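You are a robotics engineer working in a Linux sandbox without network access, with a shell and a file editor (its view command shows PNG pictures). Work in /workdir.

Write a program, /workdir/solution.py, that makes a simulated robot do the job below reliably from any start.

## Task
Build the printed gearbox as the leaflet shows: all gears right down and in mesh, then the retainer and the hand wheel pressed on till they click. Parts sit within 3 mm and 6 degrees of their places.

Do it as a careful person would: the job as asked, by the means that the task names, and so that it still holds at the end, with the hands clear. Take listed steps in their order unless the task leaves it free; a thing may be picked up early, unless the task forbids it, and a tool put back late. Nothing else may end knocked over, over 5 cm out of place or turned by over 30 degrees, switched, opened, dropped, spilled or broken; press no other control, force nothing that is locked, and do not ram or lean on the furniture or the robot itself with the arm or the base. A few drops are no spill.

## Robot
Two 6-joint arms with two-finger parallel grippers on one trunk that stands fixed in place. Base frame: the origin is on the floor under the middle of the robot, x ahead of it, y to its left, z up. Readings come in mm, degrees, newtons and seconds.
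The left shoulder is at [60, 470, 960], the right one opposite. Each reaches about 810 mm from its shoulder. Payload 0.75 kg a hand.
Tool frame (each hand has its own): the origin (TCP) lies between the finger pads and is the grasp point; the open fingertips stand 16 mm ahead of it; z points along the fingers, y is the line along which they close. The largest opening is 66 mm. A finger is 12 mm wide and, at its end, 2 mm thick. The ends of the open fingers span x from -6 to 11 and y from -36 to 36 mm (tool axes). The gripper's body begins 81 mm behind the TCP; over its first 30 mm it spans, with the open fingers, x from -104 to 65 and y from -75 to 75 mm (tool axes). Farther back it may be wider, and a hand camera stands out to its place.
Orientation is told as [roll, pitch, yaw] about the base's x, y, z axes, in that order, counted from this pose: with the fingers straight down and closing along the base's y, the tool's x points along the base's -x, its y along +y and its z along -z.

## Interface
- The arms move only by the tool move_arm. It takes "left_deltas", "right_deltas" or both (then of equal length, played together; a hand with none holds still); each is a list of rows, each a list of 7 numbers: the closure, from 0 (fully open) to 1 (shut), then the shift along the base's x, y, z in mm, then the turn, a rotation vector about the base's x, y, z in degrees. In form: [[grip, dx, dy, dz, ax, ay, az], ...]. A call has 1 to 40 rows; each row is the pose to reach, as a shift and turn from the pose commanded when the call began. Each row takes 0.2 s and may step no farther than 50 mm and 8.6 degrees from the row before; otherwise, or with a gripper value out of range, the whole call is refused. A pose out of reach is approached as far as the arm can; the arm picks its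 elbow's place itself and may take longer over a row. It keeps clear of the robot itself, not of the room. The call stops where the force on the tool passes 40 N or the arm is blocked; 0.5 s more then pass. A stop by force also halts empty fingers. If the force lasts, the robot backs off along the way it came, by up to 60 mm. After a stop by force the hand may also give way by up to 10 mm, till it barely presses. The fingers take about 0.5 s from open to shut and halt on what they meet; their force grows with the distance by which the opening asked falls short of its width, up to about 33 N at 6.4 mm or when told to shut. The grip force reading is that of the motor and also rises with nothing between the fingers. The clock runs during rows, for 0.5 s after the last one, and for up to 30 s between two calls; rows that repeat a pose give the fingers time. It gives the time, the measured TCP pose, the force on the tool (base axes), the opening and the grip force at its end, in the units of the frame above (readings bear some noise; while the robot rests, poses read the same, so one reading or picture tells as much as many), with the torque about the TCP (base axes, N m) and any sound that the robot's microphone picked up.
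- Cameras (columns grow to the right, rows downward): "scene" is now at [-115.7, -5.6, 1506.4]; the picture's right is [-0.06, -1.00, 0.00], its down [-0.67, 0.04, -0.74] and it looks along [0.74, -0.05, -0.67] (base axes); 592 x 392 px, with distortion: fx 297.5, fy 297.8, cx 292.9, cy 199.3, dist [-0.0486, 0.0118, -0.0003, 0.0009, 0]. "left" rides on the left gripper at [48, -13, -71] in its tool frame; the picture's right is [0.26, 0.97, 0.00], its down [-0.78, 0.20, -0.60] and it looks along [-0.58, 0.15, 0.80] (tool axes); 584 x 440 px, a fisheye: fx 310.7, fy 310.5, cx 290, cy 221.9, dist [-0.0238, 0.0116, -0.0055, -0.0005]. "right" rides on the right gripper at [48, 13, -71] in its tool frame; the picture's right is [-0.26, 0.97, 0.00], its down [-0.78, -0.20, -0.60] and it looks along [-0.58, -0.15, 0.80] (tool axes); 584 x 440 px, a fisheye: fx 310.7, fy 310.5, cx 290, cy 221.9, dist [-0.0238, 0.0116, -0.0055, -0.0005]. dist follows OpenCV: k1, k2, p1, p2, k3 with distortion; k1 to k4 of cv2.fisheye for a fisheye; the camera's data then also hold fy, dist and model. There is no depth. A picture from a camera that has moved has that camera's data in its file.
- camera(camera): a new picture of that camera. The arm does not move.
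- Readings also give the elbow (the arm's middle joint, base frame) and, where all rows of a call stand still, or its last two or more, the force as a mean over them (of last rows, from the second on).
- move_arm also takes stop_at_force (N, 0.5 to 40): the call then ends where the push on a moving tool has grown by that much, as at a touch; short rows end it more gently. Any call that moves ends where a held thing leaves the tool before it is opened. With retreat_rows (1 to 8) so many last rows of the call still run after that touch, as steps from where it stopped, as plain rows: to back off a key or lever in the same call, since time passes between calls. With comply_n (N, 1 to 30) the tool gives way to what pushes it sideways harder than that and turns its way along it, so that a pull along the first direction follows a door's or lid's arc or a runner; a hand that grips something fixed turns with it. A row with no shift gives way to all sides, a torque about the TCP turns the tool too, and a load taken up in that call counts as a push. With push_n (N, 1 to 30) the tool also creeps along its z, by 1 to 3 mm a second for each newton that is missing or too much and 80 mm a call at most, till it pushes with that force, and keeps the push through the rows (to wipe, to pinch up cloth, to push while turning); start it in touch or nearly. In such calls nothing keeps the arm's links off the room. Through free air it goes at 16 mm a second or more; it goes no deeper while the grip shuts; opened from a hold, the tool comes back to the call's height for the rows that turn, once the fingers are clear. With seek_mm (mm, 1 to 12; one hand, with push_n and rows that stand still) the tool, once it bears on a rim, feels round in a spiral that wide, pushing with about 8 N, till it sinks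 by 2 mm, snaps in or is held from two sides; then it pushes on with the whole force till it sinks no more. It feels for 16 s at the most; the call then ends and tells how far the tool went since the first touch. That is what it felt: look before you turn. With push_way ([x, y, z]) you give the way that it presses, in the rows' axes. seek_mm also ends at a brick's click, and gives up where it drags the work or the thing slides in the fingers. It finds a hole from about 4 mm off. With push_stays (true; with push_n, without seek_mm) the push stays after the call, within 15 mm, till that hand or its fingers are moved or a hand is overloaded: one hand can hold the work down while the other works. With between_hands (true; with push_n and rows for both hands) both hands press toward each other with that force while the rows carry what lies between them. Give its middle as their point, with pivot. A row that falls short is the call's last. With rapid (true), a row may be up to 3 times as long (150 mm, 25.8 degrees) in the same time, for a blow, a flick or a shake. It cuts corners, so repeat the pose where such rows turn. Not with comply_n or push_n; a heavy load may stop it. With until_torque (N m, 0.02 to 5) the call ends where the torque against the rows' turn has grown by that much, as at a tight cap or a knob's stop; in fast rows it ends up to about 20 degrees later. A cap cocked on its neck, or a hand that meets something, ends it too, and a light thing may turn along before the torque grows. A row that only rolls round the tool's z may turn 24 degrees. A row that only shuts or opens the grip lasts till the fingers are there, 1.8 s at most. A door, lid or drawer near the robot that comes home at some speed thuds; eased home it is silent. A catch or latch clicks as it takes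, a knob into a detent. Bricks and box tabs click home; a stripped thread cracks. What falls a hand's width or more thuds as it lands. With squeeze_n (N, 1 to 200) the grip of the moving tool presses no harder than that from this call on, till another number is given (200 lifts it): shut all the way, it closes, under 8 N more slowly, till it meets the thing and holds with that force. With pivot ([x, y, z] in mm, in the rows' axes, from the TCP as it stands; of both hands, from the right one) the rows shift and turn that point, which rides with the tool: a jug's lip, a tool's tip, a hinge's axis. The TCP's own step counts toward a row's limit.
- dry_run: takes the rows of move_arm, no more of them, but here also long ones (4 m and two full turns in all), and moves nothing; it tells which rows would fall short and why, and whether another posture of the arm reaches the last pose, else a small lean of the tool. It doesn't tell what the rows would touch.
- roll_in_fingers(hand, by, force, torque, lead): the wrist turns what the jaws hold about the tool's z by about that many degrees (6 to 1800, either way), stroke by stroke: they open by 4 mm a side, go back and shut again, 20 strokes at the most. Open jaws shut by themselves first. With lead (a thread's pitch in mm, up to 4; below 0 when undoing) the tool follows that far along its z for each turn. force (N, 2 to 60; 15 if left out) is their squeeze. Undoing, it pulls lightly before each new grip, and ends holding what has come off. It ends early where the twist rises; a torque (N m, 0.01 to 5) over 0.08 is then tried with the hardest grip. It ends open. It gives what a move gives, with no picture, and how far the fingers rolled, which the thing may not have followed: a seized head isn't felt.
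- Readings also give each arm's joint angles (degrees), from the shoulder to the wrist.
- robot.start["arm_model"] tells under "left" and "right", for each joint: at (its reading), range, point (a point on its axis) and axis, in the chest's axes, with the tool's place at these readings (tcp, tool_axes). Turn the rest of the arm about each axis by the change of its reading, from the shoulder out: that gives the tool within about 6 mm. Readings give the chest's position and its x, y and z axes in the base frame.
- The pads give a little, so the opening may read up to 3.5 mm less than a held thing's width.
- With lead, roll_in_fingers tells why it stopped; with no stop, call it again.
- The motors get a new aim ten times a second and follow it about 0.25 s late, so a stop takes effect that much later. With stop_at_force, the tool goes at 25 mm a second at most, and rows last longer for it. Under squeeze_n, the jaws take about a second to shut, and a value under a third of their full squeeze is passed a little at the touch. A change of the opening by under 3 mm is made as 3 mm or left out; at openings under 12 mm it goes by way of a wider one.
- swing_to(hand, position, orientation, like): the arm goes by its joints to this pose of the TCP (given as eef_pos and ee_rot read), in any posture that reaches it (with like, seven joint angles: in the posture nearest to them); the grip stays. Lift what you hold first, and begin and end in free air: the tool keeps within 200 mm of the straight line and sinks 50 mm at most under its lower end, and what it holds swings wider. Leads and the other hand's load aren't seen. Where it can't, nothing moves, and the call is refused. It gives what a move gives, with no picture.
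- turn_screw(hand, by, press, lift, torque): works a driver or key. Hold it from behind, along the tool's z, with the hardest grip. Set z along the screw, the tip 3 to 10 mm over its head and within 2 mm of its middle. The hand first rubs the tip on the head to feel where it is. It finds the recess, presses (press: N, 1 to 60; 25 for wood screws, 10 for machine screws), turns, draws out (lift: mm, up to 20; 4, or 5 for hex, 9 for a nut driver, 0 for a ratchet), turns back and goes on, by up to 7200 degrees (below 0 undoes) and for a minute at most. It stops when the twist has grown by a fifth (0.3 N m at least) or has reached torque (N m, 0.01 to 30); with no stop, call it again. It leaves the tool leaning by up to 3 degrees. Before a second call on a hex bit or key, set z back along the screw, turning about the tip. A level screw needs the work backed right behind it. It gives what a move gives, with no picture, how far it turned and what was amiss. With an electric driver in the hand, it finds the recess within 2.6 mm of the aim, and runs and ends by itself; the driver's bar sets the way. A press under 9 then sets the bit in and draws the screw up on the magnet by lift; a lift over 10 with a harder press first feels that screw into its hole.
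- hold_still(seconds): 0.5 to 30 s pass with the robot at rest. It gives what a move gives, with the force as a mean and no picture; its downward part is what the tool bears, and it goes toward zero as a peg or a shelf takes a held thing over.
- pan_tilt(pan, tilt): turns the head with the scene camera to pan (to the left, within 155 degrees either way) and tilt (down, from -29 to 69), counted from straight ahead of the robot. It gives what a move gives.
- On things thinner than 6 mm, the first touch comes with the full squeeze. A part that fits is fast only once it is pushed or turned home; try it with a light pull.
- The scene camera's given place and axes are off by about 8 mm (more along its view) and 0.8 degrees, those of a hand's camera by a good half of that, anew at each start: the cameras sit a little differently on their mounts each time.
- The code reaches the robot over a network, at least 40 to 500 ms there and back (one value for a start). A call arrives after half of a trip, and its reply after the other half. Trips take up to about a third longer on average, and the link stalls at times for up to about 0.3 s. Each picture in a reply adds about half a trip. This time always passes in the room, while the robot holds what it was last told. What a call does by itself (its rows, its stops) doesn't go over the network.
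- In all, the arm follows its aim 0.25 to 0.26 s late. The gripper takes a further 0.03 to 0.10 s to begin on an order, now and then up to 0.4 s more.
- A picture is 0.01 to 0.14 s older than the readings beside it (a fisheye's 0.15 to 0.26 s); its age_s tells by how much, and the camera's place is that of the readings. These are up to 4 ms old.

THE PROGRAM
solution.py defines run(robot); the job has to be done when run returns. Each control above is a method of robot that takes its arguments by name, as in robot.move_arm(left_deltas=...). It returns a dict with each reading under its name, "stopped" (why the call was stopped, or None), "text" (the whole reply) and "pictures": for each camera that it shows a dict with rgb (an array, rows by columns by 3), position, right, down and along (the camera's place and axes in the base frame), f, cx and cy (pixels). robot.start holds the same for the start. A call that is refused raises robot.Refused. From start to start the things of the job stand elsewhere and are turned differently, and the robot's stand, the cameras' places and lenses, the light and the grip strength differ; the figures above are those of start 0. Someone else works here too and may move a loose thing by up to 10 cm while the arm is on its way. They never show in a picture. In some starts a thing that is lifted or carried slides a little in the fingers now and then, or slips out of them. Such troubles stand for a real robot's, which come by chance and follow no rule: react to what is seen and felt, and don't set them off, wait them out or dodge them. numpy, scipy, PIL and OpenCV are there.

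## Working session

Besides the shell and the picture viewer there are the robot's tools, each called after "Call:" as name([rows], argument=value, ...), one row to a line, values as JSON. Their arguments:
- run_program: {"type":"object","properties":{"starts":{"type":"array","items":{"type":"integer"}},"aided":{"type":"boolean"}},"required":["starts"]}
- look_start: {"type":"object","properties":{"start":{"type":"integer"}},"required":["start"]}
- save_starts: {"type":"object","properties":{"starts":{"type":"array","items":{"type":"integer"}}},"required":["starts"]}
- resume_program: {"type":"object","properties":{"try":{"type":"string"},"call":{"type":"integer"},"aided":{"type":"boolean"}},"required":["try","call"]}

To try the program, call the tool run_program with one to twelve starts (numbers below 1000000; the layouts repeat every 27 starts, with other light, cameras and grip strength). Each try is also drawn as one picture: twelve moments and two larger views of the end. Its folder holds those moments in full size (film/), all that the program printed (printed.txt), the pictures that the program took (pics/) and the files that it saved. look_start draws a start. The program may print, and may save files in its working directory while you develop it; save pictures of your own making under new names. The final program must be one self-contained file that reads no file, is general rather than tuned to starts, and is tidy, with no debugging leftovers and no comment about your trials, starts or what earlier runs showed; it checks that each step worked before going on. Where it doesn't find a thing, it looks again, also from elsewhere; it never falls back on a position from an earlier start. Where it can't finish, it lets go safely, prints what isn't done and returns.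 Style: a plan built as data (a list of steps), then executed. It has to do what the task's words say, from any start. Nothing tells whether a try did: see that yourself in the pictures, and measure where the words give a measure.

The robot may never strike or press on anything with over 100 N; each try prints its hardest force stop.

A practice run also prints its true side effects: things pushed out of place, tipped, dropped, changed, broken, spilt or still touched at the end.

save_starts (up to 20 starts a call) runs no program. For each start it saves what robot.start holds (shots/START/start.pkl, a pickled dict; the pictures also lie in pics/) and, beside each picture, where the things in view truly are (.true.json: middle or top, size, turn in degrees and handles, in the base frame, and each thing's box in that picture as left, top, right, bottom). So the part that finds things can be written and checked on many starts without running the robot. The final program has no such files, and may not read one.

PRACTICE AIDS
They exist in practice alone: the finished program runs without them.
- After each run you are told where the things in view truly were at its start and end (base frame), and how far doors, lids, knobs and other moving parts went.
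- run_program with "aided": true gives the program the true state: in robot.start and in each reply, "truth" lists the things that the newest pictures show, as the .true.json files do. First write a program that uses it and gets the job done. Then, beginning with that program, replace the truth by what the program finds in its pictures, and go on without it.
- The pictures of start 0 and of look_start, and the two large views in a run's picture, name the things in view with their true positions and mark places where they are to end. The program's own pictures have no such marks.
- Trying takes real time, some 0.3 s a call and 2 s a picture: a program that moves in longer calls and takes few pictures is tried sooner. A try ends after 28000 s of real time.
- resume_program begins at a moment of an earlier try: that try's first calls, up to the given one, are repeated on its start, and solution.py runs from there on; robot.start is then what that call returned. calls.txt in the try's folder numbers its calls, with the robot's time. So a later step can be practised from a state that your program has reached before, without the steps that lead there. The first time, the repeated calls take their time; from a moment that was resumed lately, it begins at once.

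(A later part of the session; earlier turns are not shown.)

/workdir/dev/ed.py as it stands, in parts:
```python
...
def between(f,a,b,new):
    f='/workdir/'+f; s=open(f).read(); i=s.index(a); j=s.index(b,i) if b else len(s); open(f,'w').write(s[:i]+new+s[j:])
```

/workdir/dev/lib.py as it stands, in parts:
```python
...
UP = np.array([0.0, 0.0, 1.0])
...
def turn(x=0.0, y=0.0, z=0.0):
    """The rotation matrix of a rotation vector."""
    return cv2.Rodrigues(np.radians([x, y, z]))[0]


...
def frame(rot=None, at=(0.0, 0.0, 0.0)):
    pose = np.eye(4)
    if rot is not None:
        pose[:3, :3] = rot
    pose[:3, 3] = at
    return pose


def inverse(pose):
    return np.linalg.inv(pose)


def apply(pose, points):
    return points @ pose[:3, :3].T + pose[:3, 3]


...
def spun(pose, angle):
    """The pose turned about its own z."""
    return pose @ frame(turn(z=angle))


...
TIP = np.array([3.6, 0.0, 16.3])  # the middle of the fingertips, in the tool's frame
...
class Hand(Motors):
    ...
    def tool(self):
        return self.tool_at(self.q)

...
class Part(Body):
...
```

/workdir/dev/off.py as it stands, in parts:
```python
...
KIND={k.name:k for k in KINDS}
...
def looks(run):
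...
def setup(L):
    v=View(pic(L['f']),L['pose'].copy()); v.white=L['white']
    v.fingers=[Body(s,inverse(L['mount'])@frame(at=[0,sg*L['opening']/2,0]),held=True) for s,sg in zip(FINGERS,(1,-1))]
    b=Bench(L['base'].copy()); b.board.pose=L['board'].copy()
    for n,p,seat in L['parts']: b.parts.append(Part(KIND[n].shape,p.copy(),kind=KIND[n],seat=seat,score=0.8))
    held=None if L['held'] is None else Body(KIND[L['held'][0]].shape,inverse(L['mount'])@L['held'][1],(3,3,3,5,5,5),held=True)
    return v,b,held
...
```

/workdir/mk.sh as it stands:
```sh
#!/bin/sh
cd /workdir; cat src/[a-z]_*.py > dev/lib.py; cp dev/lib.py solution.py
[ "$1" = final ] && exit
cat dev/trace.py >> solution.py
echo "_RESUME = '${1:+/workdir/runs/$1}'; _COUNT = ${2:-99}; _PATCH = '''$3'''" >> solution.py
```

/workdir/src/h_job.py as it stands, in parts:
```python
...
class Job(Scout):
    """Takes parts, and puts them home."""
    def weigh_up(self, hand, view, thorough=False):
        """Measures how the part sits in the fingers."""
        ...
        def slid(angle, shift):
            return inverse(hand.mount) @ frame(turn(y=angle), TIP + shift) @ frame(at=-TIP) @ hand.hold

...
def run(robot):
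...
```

View /workdir/v/m.png

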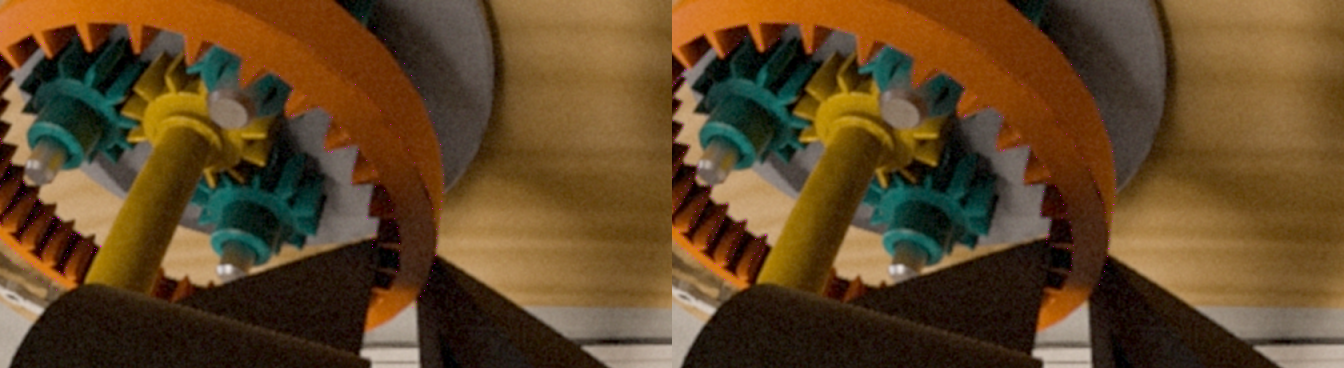

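```bash
cd /workdir && cat > /tmp/e.py <<'EOF'
import sys; sys.path.insert(0,'/workdir/dev')
from ed import *
between('src/h_job.py','        def slid(angle, shift):','            for guess in guesses:','''        def slid(angles, shifts):
            spins = (0, -10, 10) if part.shape.period == 30 else (0, -3.3, 3.3)
            slides = [frame(turn(y=angle), TIP + shift) @ frame(at=-TIP) for angle in angles for shift in shifts]
            return [spun(inverse(hand.mount) @ slide @ hand.hold, spin) for slide in slides for spin in spins]

        ways = [turn(y=angle) @ UP for angle in range(0, 360, 60)]
        near = slid((0, -9, 9), [0]) + slid([0], 4.5 * np.array([UP, -hand.tool[2, :3]]))
        wide = slid((-15, 15, -32, 32), (0, -7 * hand.tool[2, :3])) + slid([0], np.outer((4.5, 9), ways).reshape(-1, 3))
        for guesses, enough in (([start], np.inf if thorough else 0.88 * part.score), (near, np.clip(0.85 * part.score, 0.42, 0.5)), (wide, 0)):
''')
EOF
python3 /tmp/e.py; ./mk.sh; cat > dev/t_weigh.py <<'EOF'
import sys; sys.path.insert(0,'/workdir/dev')
from off import *
import types, time
from multiprocessing import Pool
def one(run):
    LL=looks(run); out=[]; last=None; calls=sorted(LL)
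    for i,c in enumerate(calls):
        L=LL[c]
        if not L['held']: last=None; continue
        k=KIND[L['held'][0]]
        if L['opening']<k.width-5: continue
        v,b,_=setup(L); first=last is None or last.part.kind is not k
        if first: last=types.SimpleNamespace(part=Part(k.shape,np.eye(4),kind=k,score=0.9),hold=L['held'][1],mount=L['mount'],holds=True)
        last.tool=L['pose']@inverse(L['mount']); old=last.hold; t=time.time()
        try: m=Job.weigh_up(types.SimpleNamespace(bench=b),last,v,first).match
        except Trouble: m=-1
        nxt=LL[calls[i+1]]['held'] if i+1<len(calls) else None
        p=apply(inverse(old),TIP); slide=apply(last.hold,p)-TIP
        diff=np.linalg.norm(nxt[1][:3,3]-last.hold[:3,3]) if nxt else 0
        out.append((run[:3]+'_'+run[9:],c,k.name[:4],m,time.time()-t,slide,diff,first))
    return out
if __name__=='__main__':
    runs=[os.path.basename(d) for r in sys.argv[1:] for d in sorted(glob.glob(f'/workdir/runs/{r}*'))]
    with Pool(2) as P: R=sum(P.map(one,runs,1),[])
    print(len(R),'t',np.mean([r[4] for r in R]).round(2),'match pct',np.percentile([r[3] for r in R],[0,1,5,50]))
    print('slides',[(r[0],r[1],r[2],r[5].round().astype(int).tolist()) for r in R if np.linalg.norm(r[5])>3.2])
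    print('differs',[(r[0],r[1],r[2],round(r[3],2),round(float(r[6]),1)) for r in R if r[6]>1.5 or r[3]<0.36])
EOF
time python3 dev/t_weigh.py 028 029 030
```

```text
1297 t 0.18 match pct [0.31 0.39 0.44 0.55]
slides [('028_13', 208, 'reta', [-3, 0, 2]), ('028_4', 240, 'hand', [3, 0, 0]), ('029_11', 334, 'reta', [2, 0, -4]), ('029_14', 195, 'reta', [3, 0, -3]), ('029_24', 74, 'plan', [2, 0, -5]), ('029_24', 81, 'plan', [-1, 0, 4]), ('029_26', 37, 'sun ', [3, 0, -2]), ('030_101', 84, 'plan', [-1, 0, 4]), ('030_109', 178, 'ring', [-2, 0, 7]), ('030_109', 221, 'ring', [5, -1, -5]), ('030_11', 84, 'plan', [-2, 0, 3])]
differs [('029_11', 131, 'plan', 0.35, 0.0), ('030_105', 89, 'plan', 0.46, 2.6), ('030_106', 115, 'plan', 0.34, 0.0), ('030_109', 178, 'ring', 0.58, 5.0), ('030_109', 180, 'ring', 0.6, 4.7), ('030_109', 182, 'ring', 0.61, 4.7), ('030_109', 186, 'ring', 0.6, 4.5), ('030_109', 188, 'ring', 0.61, 4.8), ('030_109', 191, 'ring', 0.62, 4.9), ('030_109', 193, 'ring', 0.62, 4.9), ('030_109', 195, 'ring', 0.61, 4.8), ('030_109', 197, 'ring', 0.61, 4.8), ('030_109', 201, 'ring', 0.6, 4.8), ('030_109', 203, 'ring', 0.61, 5.0), ('030_109', 205, 'ring', 0.6, 4.8), ('030_109', 209, 'ring', 0.61, 4.8), ('030_109', 211, 'ring', 0.6, 4.7), ('030_109', 215, 'ring', 0.6, 3.9), ('030_109', 218, 'ring', 0.41, 3.7), ('030_11', 150, 'plan', 0.31, 0.0)]
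real	2m7.629s
user	4m4.660s
sys	0m0.644s
```

```bash
cd /workdir; ls; ls src dev; wc -l src/*.py; cat mk.sh
```

```text
dev
mk.sh
pics
runs
shots
solution.py
src
start0
tr.sh
v
dev:
base.py
bias.py
cam.py
cams.pkl
cols.pkl
e1.py
ed.py
items.pkl
items2.pkl
kin.py
lib.py
mont.py
off.py
shapefit.py
shapes.py
src_v1
src_v2
src_v3
sum.py
t1.py
t10.py
t11.py
t12.py
t13.py
t14.py
t15.py
t16.py
t17.py
t18.py
t2.py
t3.py
t4.py
t40.py
t41.py
t42.py
t43.py
t44.py
t45.py
t46.py
t47.py
t5.py
t6.py
t7.py
t8.py
t9.py
t_anchor.py
t_body.py
t_cand.py
t_cols.py
t_cols2.py
t_cols3.py
t_crop.py
t_hold.py
t_map.py
t_side.py
t_survey.py
t_view.py
t_weigh.py
trace.py
x1.py
x2.py
x3.py
zoom.py

src:
a_geom.py
b_shape.py
c_kit.py
d_view.py
e_find.py
f_arm.py
g_bench.py
h_job.py
   85 src/a_geom.py
  110 src/b_shape.py
   61 src/c_kit.py
  158 src/d_view.py
  131 src/e_find.py
  308 src/f_arm.py
  411 src/g_bench.py
  576 src/h_job.py
 1840 total
#!/bin/sh
cd /workdir; cat src/[a-z]_*.py > dev/lib.py; cp dev/lib.py solution.py
[ "$1" = final ] && exit
cat dev/trace.py >> solution.py
echo "_RESUME = '${1:+/workdir/runs/$1}'; _COUNT = ${2:-99}; _PATCH = '''$3'''" >> solution.py
```

```bash
cd /workdir; cat src/a_geom.py src/b_shape.py src/c_kit.py src/d_view.py
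```

```text
import contextlib
import functools
import itertools
import re
from dataclasses import dataclass

import cv2
import numpy as np
from scipy.optimize import least_squares
from scipy.spatial import ConvexHull, cKDTree
from scipy.spatial.transform import Rotation

# ---------------------------------------------------------------- geometry (mm, degrees)

UP = np.array([0.0, 0.0, 1.0])


def unit(v):
    return v / (np.linalg.norm(v, axis=-1, keepdims=True) + 1e-12)


def wrap(angle, period=360.0):
    return (angle + period / 2) % period - period / 2


def turn(x=0.0, y=0.0, z=0.0):
    """The rotation matrix of a rotation vector."""
    return cv2.Rodrigues(np.radians([x, y, z]))[0]


def turn_vector(rot):
    return Rotation.from_matrix(rot).as_rotvec(degrees=True)


def frame(rot=None, at=(0.0, 0.0, 0.0)):
    pose = np.eye(4)
    if rot is not None:
        pose[:3, :3] = rot
    pose[:3, 3] = at
    return pose


def inverse(pose):
    return np.linalg.inv(pose)


def apply(pose, points):
    return points @ pose[:3, :3].T + pose[:3, 3]


def shifted(pose, by):
    return frame(at=by) @ pose


def spun(pose, angle):
    """The pose turned about its own z."""
    return pose @ frame(turn(z=angle))


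def twist(step):
    """The pose of a shift and a rotation vector."""
    return frame(turn(*step[3:]), step[:3])


def untwist(pose):
    return np.r_[pose[:3, 3], turn_vector(pose[:3, :3])]


def bearing(v):
    return np.degrees(np.arctan2(v[1], v[0]))


def direction(angle):
    return np.array([np.cos(np.radians(angle)), np.sin(np.radians(angle)), 0.0])


def angle_between(a, b):
    return np.degrees(np.arccos(np.clip(unit(a) @ unit(b), -1, 1)))


def swing(a, b):
    """The least rotation that takes direction a to b."""
    return turn(*unit(np.cross(a, b)) * angle_between(a, b))


# ---------------------------------------------------------------- shapes


def lathe(*profile, x=0.0):
    """Corners of a convex round solid, from its (radius, height) pairs."""
    count = 72 if profile[0][0] > 30 else 36
    a = np.arange(count) * 2 * np.pi / count
    return np.vstack([np.c_[x + r * np.cos(a), r * np.sin(a), np.full(count, z)] for r, z in profile])


def rod(radius, low, high, x=0.0):
    return lathe((radius, low), (radius, high), x=x)


def block(xs, ys, zs):
    return np.array(list(itertools.product(xs, ys, zs)), float)


def mirrored(*corners):
    """Corners of a solid that is the same on both sides of y = 0."""
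    corners = np.array(corners, float)
    return np.vstack([corners, corners * [1, -1, 1]])


def around(count, *solids):
    return [s @ turn(z=360 * k / count).T for k in range(count) for s in solids]


class Shape:
    """Convex solids less convex holes: their edges to match in pictures, and voxels to cast rays at."""

    def __init__(self, solids, holes=(), added=(), period=360.0, spacing=1.0, cell=0.5):
        self.period, self.cell = period, cell
        hulls = [ConvexHull(s) for s in [*solids, *holes, *added]]
        self.planes = [np.unique(h.equations.round(6), axis=0) for h in hulls]
        self.boxes = [(h.min_bound - 0.01, h.max_bound + 0.01) for h in hulls]
        self.adds = [True] * len(solids) + [False] * len(holes) + [True] * len(added)
        corners = np.vstack(solids)
        self.low, self.high = corners.min(0), corners.max(0)
        self.middle = (self.low + self.high) / 2 * [period == 360, period == 360, 1]
        self.radius = np.linalg.norm(corners - self.middle, axis=1).max()
        self.corners = corners[ConvexHull(corners).vertices]
        self._fill_voxels()
        self._trace_edges(hulls, spacing)

    def contains(self, points):
        inside = np.zeros(len(points), bool)
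        for planes, (low, high), add in zip(self.planes, self.boxes, self.adds):
            near = np.flatnonzero(((points >= low) & (points <= high)).all(1))
            for part in np.array_split(near, len(near) // 20000 + 1):
                inside[part[(points[part] @ planes[:, :3].T + planes[:, 3]).max(1) < 0]] = add
        return inside

    def _fill_voxels(self):
        self.origin = self.low - 2 * self.cell
        self.voxels = np.zeros(np.ceil((self.high - self.origin) / self.cell).astype(int) + 2, bool)
        axes = [self.origin[i] + (np.arange(n) + 0.5) * self.cell for i, n in enumerate(self.voxels.shape)]
        for planes, (low, high), add in zip(self.planes, self.boxes, self.adds):
            spans = tuple(slice(*np.searchsorted(a, [lo, hi])) for a, lo, hi in zip(axes, low, high))
            x, y, z = np.meshgrid(*[a[s] for a, s in zip(axes, spans)], indexing="ij", sparse=True)
            inside = np.ones(self.voxels[spans].shape, bool)
            for a, b, c, d in planes:
                inside &= a * x + b * y + d < -c * z
            self.voxels[spans][inside] = add
        inner = self.voxels.copy()
        for axis, step in itertools.product(range(3), (1, -1)):
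            inner &= np.roll(self.voxels, step, axis)
        skin = self.origin + (np.argwhere(self.voxels & ~inner) + 0.5) * self.cell
        self.skin = skin[np.unique((skin // (4 * self.cell)).astype(int), axis=0, return_index=True)[1]]
        self.tree = cKDTree(self.skin)

    def _trace_edges(self, hulls, spacing):
        rows = []
        for hull in hulls:
            for face, (corners, others) in enumerate(zip(hull.simplices, hull.neighbors)):
                for k in np.flatnonzero(others > face):
                    n1, n2 = hull.equations[face, :3], hull.equations[others[k], :3]
                    if n1 @ n2 < 0.9999:
                        a, b = hull.points[np.delete(corners, k)]
                        count = max(1, round(np.linalg.norm(b - a) / spacing))
                        rows += [np.r_[a + (b - a) * (i + 0.5) / count, unit(b - a), n1, n2] for i in range(count)]
        point, along, n1, n2 = np.split(np.array(rows), 4, axis=1)
        a = (np.arange(16) + 0.5) * np.pi / 8
        ring = n1[:, None] * np.cos(a)[:, None] + np.cross(along, n1)[:, None] * np.sin(a)[:, None]
        free = ~self.contains((point[:, None] + 0.25 * ring).reshape(-1, 3)).reshape(-1, 16)
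        open_count = free.sum(1)
        sharp = (n1 * n2).sum(1) < 0.85
        outward = unit((ring * free[..., None]).sum(1))
        crease = sharp & (open_count > 1) & (open_count < 15) & (open_count != 8)
        limb = ~sharp & (np.abs(open_count - 8) <= 1) & ((outward * n1).sum(1) > 0.8)
        keep = crease | limb
        self.point, self.along, self.n1, self.n2 = point[keep], along[keep], n1[keep], n2[keep]
        self.outward, self.limb = outward[keep], limb[keep]

    def blocks(self, eye, rays, lengths):
        """Which rays from the eye meet the shape within their length (all in the shape's frame)."""
        with np.errstate(divide="ignore", invalid="ignore"):
            t1, t2 = (self.low - eye) / rays, (self.high - eye) / rays
        enter = np.maximum(np.minimum(t1, t2).max(1), 0)
        leave = np.minimum(np.maximum(t1, t2).min(1), lengths)
        through = np.flatnonzero(leave > enter)
        hit = np.zeros(len(rays), bool)
        if len(through):
            span = (leave - enter)[through]
            t = enter[through, None] + span[:, None] * np.linspace(0, 1, int(span.max() / (2.4 * self.cell)) + 3)
            cell = [((eye[i] - self.origin[i] + rays[through, i, None] * t) / self.cell).astype(int) for i in range(3)]
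            hit[through] = self.voxels[tuple(cell)].any(1)
        return hit


# ---------------------------------------------------------------- the kit

PLATE, PIN_CIRCLE, PIN_TOP, STUB_TOP, SHAFT_TOP = 9.7, 30.0, 42.1, 25.0, 58.1
SEAT, GEAR_TOP = 10.0, 14.0
BOARD_SIZE = np.array([250.0, 540.0, 10.0])


@dataclass(eq=False)
class Kind:
    """A kind of part. Its own heights count from its underside, seat and entry from that of the base."""

    name: str
    colour: str
    shape: Shape
    count: int = 1
    width: float = 0.0  # between the pads that hold it
    grips: tuple = ()  # the height that the fingertips stay above, and how far level fingers reach past its middle; the best first
    grip_radius: float = 0.0  # from its axis to the middle of the grip
    seat: float = SEAT  # its height when it is home
    entry: float = 0.0  # its height where, on the way down, it meets what it has to fit
    play: float = 0.0  # degrees out of mesh that its pointed teeth put right
    gearing: float = 0.0  # how far it turns for each degree of the sun gear
    clicks: bool = False
    rests: tuple = (180,)  # the tilts, besides upright, at which it can lie on a level floor


def gear():
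    outline = [(11.5, 1.96), (15.2, 1.61), (17.1, 0.6)]
    tooth = mirrored(*[(x, y, z) for x, y in outline for z in (2, GEAR_TOP - 2.4)], (11.5, 0, GEAR_TOP), (16.6, 0, GEAR_TOP))
    return [rod(6, 0, 2), rod(12.07, 2, GEAR_TOP), *around(12, tooth)]


def pin(top, x=0.0):
    return lathe((3.9, PLATE), (3.9, top - 1), (2.9, top), x=x)


RING_TOOTH = mirrored(*[(x, y, z) for x, y in ((47.9, 1.8), (43.0, 0.9)) for z in (2, 12)], *[(x, 0, z) for x in (47.9, 43.0) for z in (0, 14)])
WHEEL_RIB = mirrored(*[(x, y, z) for x, y in ((14.7, 2.94), (16.92, 1.07)) for z in (0, 11.25)])
RETAINER_ARM = [block((8, 54), (-6, 6), (10.2, 15.4)), rod(9.1, 9.8, 15.5, x=PIN_CIRCLE), block((48.5, 54), (-4.8, 4.8), (0, 10.2))]

BOARD = Shape([block(*np.outer(BOARD_SIZE, (-0.5, 0.5))[:2], (-BOARD_SIZE[2], 0))], spacing=6, cell=2)
BASE = Kind("base", "grey", Shape(
    [rod(40, 0, 3.7), lathe((62, 3.7), (62, PLATE - 1), (61, PLATE)), pin(STUB_TOP), *around(3, pin(PIN_TOP, PIN_CIRCLE))], period=120, spacing=1.5))
SUN = Kind("sun gear", "yellow", Shape(
    [*gear(), rod(7.5, GEAR_TOP, 16), lathe((5.9, 16), (5.9, SHAFT_TOP - 1), (4.9, SHAFT_TOP))], period=30),
    width=11.8, grips=((40, 9), (39, 4), (27, 6)), entry=STUB_TOP - 0.5, gearing=1, rests=(104,))
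PLANET = Kind("planet gear", "teal", Shape(
    [*gear(), rod(7.85, GEAR_TOP, 23.9)], [rod(4.22, 0, 23.9)], period=30),
    count=3, width=15.6, grips=((16.5, 3),), entry=PIN_TOP - 0.3, play=6, gearing=-1, rests=(90, 127, 180))
RING = Kind("ring gear", "orange", Shape(
    [rod(53.65, 0, 14)], [rod(47.7, 0, 14)], around(36, RING_TOOTH), period=10, spacing=2),
    width=11, grips=((3.5, 5),), grip_radius=48.3, entry=SEAT + GEAR_TOP - 1, gearing=-1 / 3, rests=())
RETAINER = Kind("retainer", "white", Shape(
    [rod(13, 9.5, 24.8), *around(3, *RETAINER_ARM)], [rod(6.35, 0, 24.8), *around(3, rod(4.2, 0, 15.5, x=PIN_CIRCLE))], period=120, spacing=1.5),
    width=26, grips=((17.2, 5),), seat=25, entry=SEAT + SHAFT_TOP - 9.8, clicks=True, rests=(163, 180))
WHEEL = Kind("hand wheel", "black", Shape(
    [lathe((15.25, 0), (15.25, 16.4), (12.8, 18.85)), *around(12, WHEEL_RIB)], period=30),
    width=33, grips=((4, 8), (7.5, 5)), seat=56.5, entry=SEAT + SHAFT_TOP, clicks=True, rests=(90, 180))
KINDS = [SUN, PLANET, RING, RETAINER, WHEEL]


# ---------------------------------------------------------------- pictures


class View:
    """A picture, its lens and the pose of its camera."""

    def __init__(self, picture, pose=None):
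        self.rgb = np.asarray(picture["rgb"])[..., :3].astype(np.float32)
        self.focal = np.array([picture["f"], picture.get("fy", picture["f"])])
        self.centre = np.array([picture["cx"], picture["cy"]])
        self.dist = np.array(picture.get("dist", np.zeros(5)), float)
        self.fisheye = picture.get("model") == "fisheye"
        axes = np.array([picture[k] for k in ("right", "down", "along")], float).T
        self.pose = frame(Rotation.from_matrix(axes).as_matrix(), picture["position"]) if pose is None else pose
        self.size = np.array(self.rgb.shape[1::-1])
        self.smooth = cv2.GaussianBlur(self.rgb, (0, 0), 0.6)
        self.fingers, self.white = [], None

    def _bend(self, t):
        k, t2 = self.dist, t * t
        return 1 + t2 * (k[0] + t2 * (k[1] + t2 * (k[2] + t2 * k[3]) if self.fisheye else k[1] + t2 * k[4]))

    def project(self, local):
        """Pixels of points in the camera's frame."""
        r = np.hypot(local[..., 0], local[..., 1]) + 1e-9
        t = np.arctan2(r, local[..., 2]) if self.fisheye else r / np.maximum(local[..., 2], 1e-6)
        t = np.minimum(t, 1.5)
        return local[..., :2] * (t * self._bend(t) / r)[..., None] * self.focal + self.centre

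    def pixel(self, points):
        return self.project(apply(inverse(self.pose), points))

    def ray(self, pixels):
        """Directions, in the base frame, of the rays through these pixels."""
        m = (np.asarray(pixels, float) - self.centre) / self.focal
        t = r = np.linalg.norm(m, axis=-1, keepdims=True) + 1e-9
        for _ in range(8):
            t = r / self._bend(t)
        t = t if self.fisheye else np.arctan(t)
        return np.concatenate([m / r * np.sin(t), np.cos(t)], axis=-1) @ self.pose[:3, :3].T

    def on_level(self, pixels, height):
        rays = self.ray(pixels)
        return self.pose[:3, 3] + rays * (height - self.pose[2, 3]) / np.minimum(rays[..., 2:], -1e-3)

    def shows(self, pixels, border=3):
        inside = ((pixels > border) & (pixels < self.size - 1 - border)).all(-1)
        return inside & (np.linalg.norm((pixels - self.centre) / self.focal, axis=-1) < (1.0 if self.fisheye else 2))

    @staticmethod
    def sample(image, pixels):
        return cv2.remap(image, pixels.astype(np.float32), None, cv2.INTER_LINEAR, borderMode=cv2.BORDER_REPLICATE)

    def hidden(self, local, bodies):
        """Which of these points, in the camera's frame, lie behind one of the bodies."""
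        result = np.zeros(len(local), bool)
        for body in bodies:
            into = inverse(body.local(self))
            rays = local[~result] @ into[:3, :3].T
            lengths = np.linalg.norm(rays, axis=1)
            result[~result] = body.shape.blocks(into[:3, 3], rays / lengths[:, None], lengths - 1.0)
        return result


@dataclass(eq=False)
class Body:
    """A shape at a pose. With a doubt (shifts, turns along its own axes) its pose is open to fitting."""

    shape: Shape
    pose: np.ndarray
    doubt: tuple = None
    held: bool = False  # the pose is told in the camera's frame
    used: bool = True  # else it only hides what lies behind it
    match: float = 0.0  # the share of its edges in sight that the picture confirms
    seen: int = 0

    def local(self, view):
        return self.pose if self.held else inverse(view.pose) @ self.pose


def edges_in_sight(view, body, bodies, most=700):
    """Indices of the body's edge points that the camera can see."""
    shape, pose = body.shape, body.local(view)
    sight = shape.point - inverse(pose)[:3, 3]
    facing = (sight * shape.n1).sum(1) * (sight * shape.n2).sum(1)
    index = np.flatnonzero((~shape.limb | (facing < 0)) & (np.abs((unit(sight) * shape.along).sum(1)) < 0.95))
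    index = index[view.shows(view.project(apply(pose, shape.point[index])))]
    index = index[:: len(index) // (2 * most) + 1]
    lifted = apply(pose, shape.point[index] + 1.2 * shape.cell * shape.outward[index])
    return index[~view.hidden(lifted, [*view.fingers, *bodies])]


def edge_normals(view, pose, shape, index):
    points = apply(pose, shape.point[index])
    pixels = view.project(points)
    tangent = unit(view.project(points + 0.1 * shape.along[index] @ pose[:3, :3].T) - pixels)
    return points, pixels, tangent, tangent[:, ::-1] * [1, -1]


def nearest_edges(view, pixels, tangent, normal, reach):
    """How far along each normal the likeliest edge of the picture lies, and its strength from 0 to 1."""
    steps = np.arange(-np.ceil(2 * reach) - 2, np.ceil(2 * reach) + 2.5, 0.5)
    lines = pixels[:, None] + normal[:, None] * steps[:, None]
    colour = sum(view.sample(view.smooth, lines + k * tangent[:, None]) for k in (-1, 0, 1)) / 3
    change, mean = colour[:, 2:] - colour[:, :-2], colour[:, 1:-1] + 12
    level = np.sqrt(colour.mean((1, 2)) / 100 + 0.2)[:, None]
    shade = (change * unit(mean)).sum(2)
    tint = np.maximum((change**2).sum(2) - shade**2, 0)
    slope = np.sqrt(shade**2 + 4 * tint) / level
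    left, mid, right = slope[:, :-2], slope[:, 1:-1], slope[:, 2:]
    strength = mid**2 / (mid**2 + 9.0**2)
    merit = ((mid >= left) & (mid > right)) * strength * np.sqrt(np.sqrt(mid)) * np.exp(-0.5 * (steps[2:-2] / reach) ** 2)
    best = np.arange(len(pixels)), merit.argmax(1)
    between = 0.25 * (left - right)[best] / np.minimum((left - 2 * mid + right)[best], -1e-6)
    return steps[2:-2][best[1]] + np.clip(between, -0.25, 0.25), strength[best] * (merit[best] > 0)


def fit(view, bodies, doubt=None, reaches=(5, 4, 3, 2, 1.5, 1.5, 1.2, 1.2)):
    """Moves the doubtful bodies, and the camera if it has a doubt, till the bodies' edges match the picture."""
    used = [b for b in bodies if b.used]
    free = [(b, b.pose, np.array(b.doubt, float)) for b in used if b.doubt is not None]
    if doubt is not None:
        free.append((view, view.pose, np.array(doubt, float)))
    column = {id(thing): slice(6 * k, 6 * k + 6) for k, (thing, _, _) in enumerate(free)}
    for stage, reach in enumerate(reaches):
        if stage % 3 == 0:
            sight = {b: edges_in_sight(view, b, bodies) for b in used}
        rows, offsets, strengths = [], [], []
        for body, index in sight.items():
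            body.seen, body.match = len(index), 0.0
            if not len(index):
                continue
            pose = body.local(view)
            points, pixels, tangent, normal = edge_normals(view, pose, body.shape, index)
            offset, strength = nearest_edges(view, pixels, tangent, normal, reach)
            body.match = float(np.mean(strength * np.exp(-0.5 * (offset / 0.8) ** 2)))
            pull = np.stack([((view.project(points + 0.01 * e) - pixels) * normal).sum(1) * 100 for e in np.eye(3)], 1)
            row = np.zeros((len(index), 6 * len(free)))
            if id(body) in column:
                own = pull @ pose[:3, :3]
                row[:, column[id(body)]] = np.c_[own, np.radians(np.cross(body.shape.point[index], own))]
            if id(view) in column and not body.held:
                row[:, column[id(view)]] = -np.c_[pull, np.radians(np.cross(points, pull))]
            rows.append(row), offsets.append(offset), strengths.append(strength)
        if not rows or not free:
            return
        rows, offsets, strengths = np.vstack(rows), np.concatenate(offsets), np.concatenate(strengths)
        stiffness = np.concatenate([d**-2 for _, _, d in free])
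        moved = np.concatenate([untwist(inverse(start) @ thing.pose) for thing, start, _ in free])
        step = np.zeros(len(moved))
        for spread in (reach, 0.6 * reach, 0.4 * reach):
            weight = strengths / (1 + ((offsets - rows @ step) / spread) ** 2) ** 1.5 / max(1.5, reach) ** 2
            normal_matrix = rows.T @ (rows * weight[:, None]) + np.diag(stiffness)
            step = np.linalg.solve(normal_matrix, rows.T @ (weight * offsets) - stiffness * moved)
        for thing, _, _ in free:
            thing.pose = thing.pose @ twist(step[column[id(thing)]])
```

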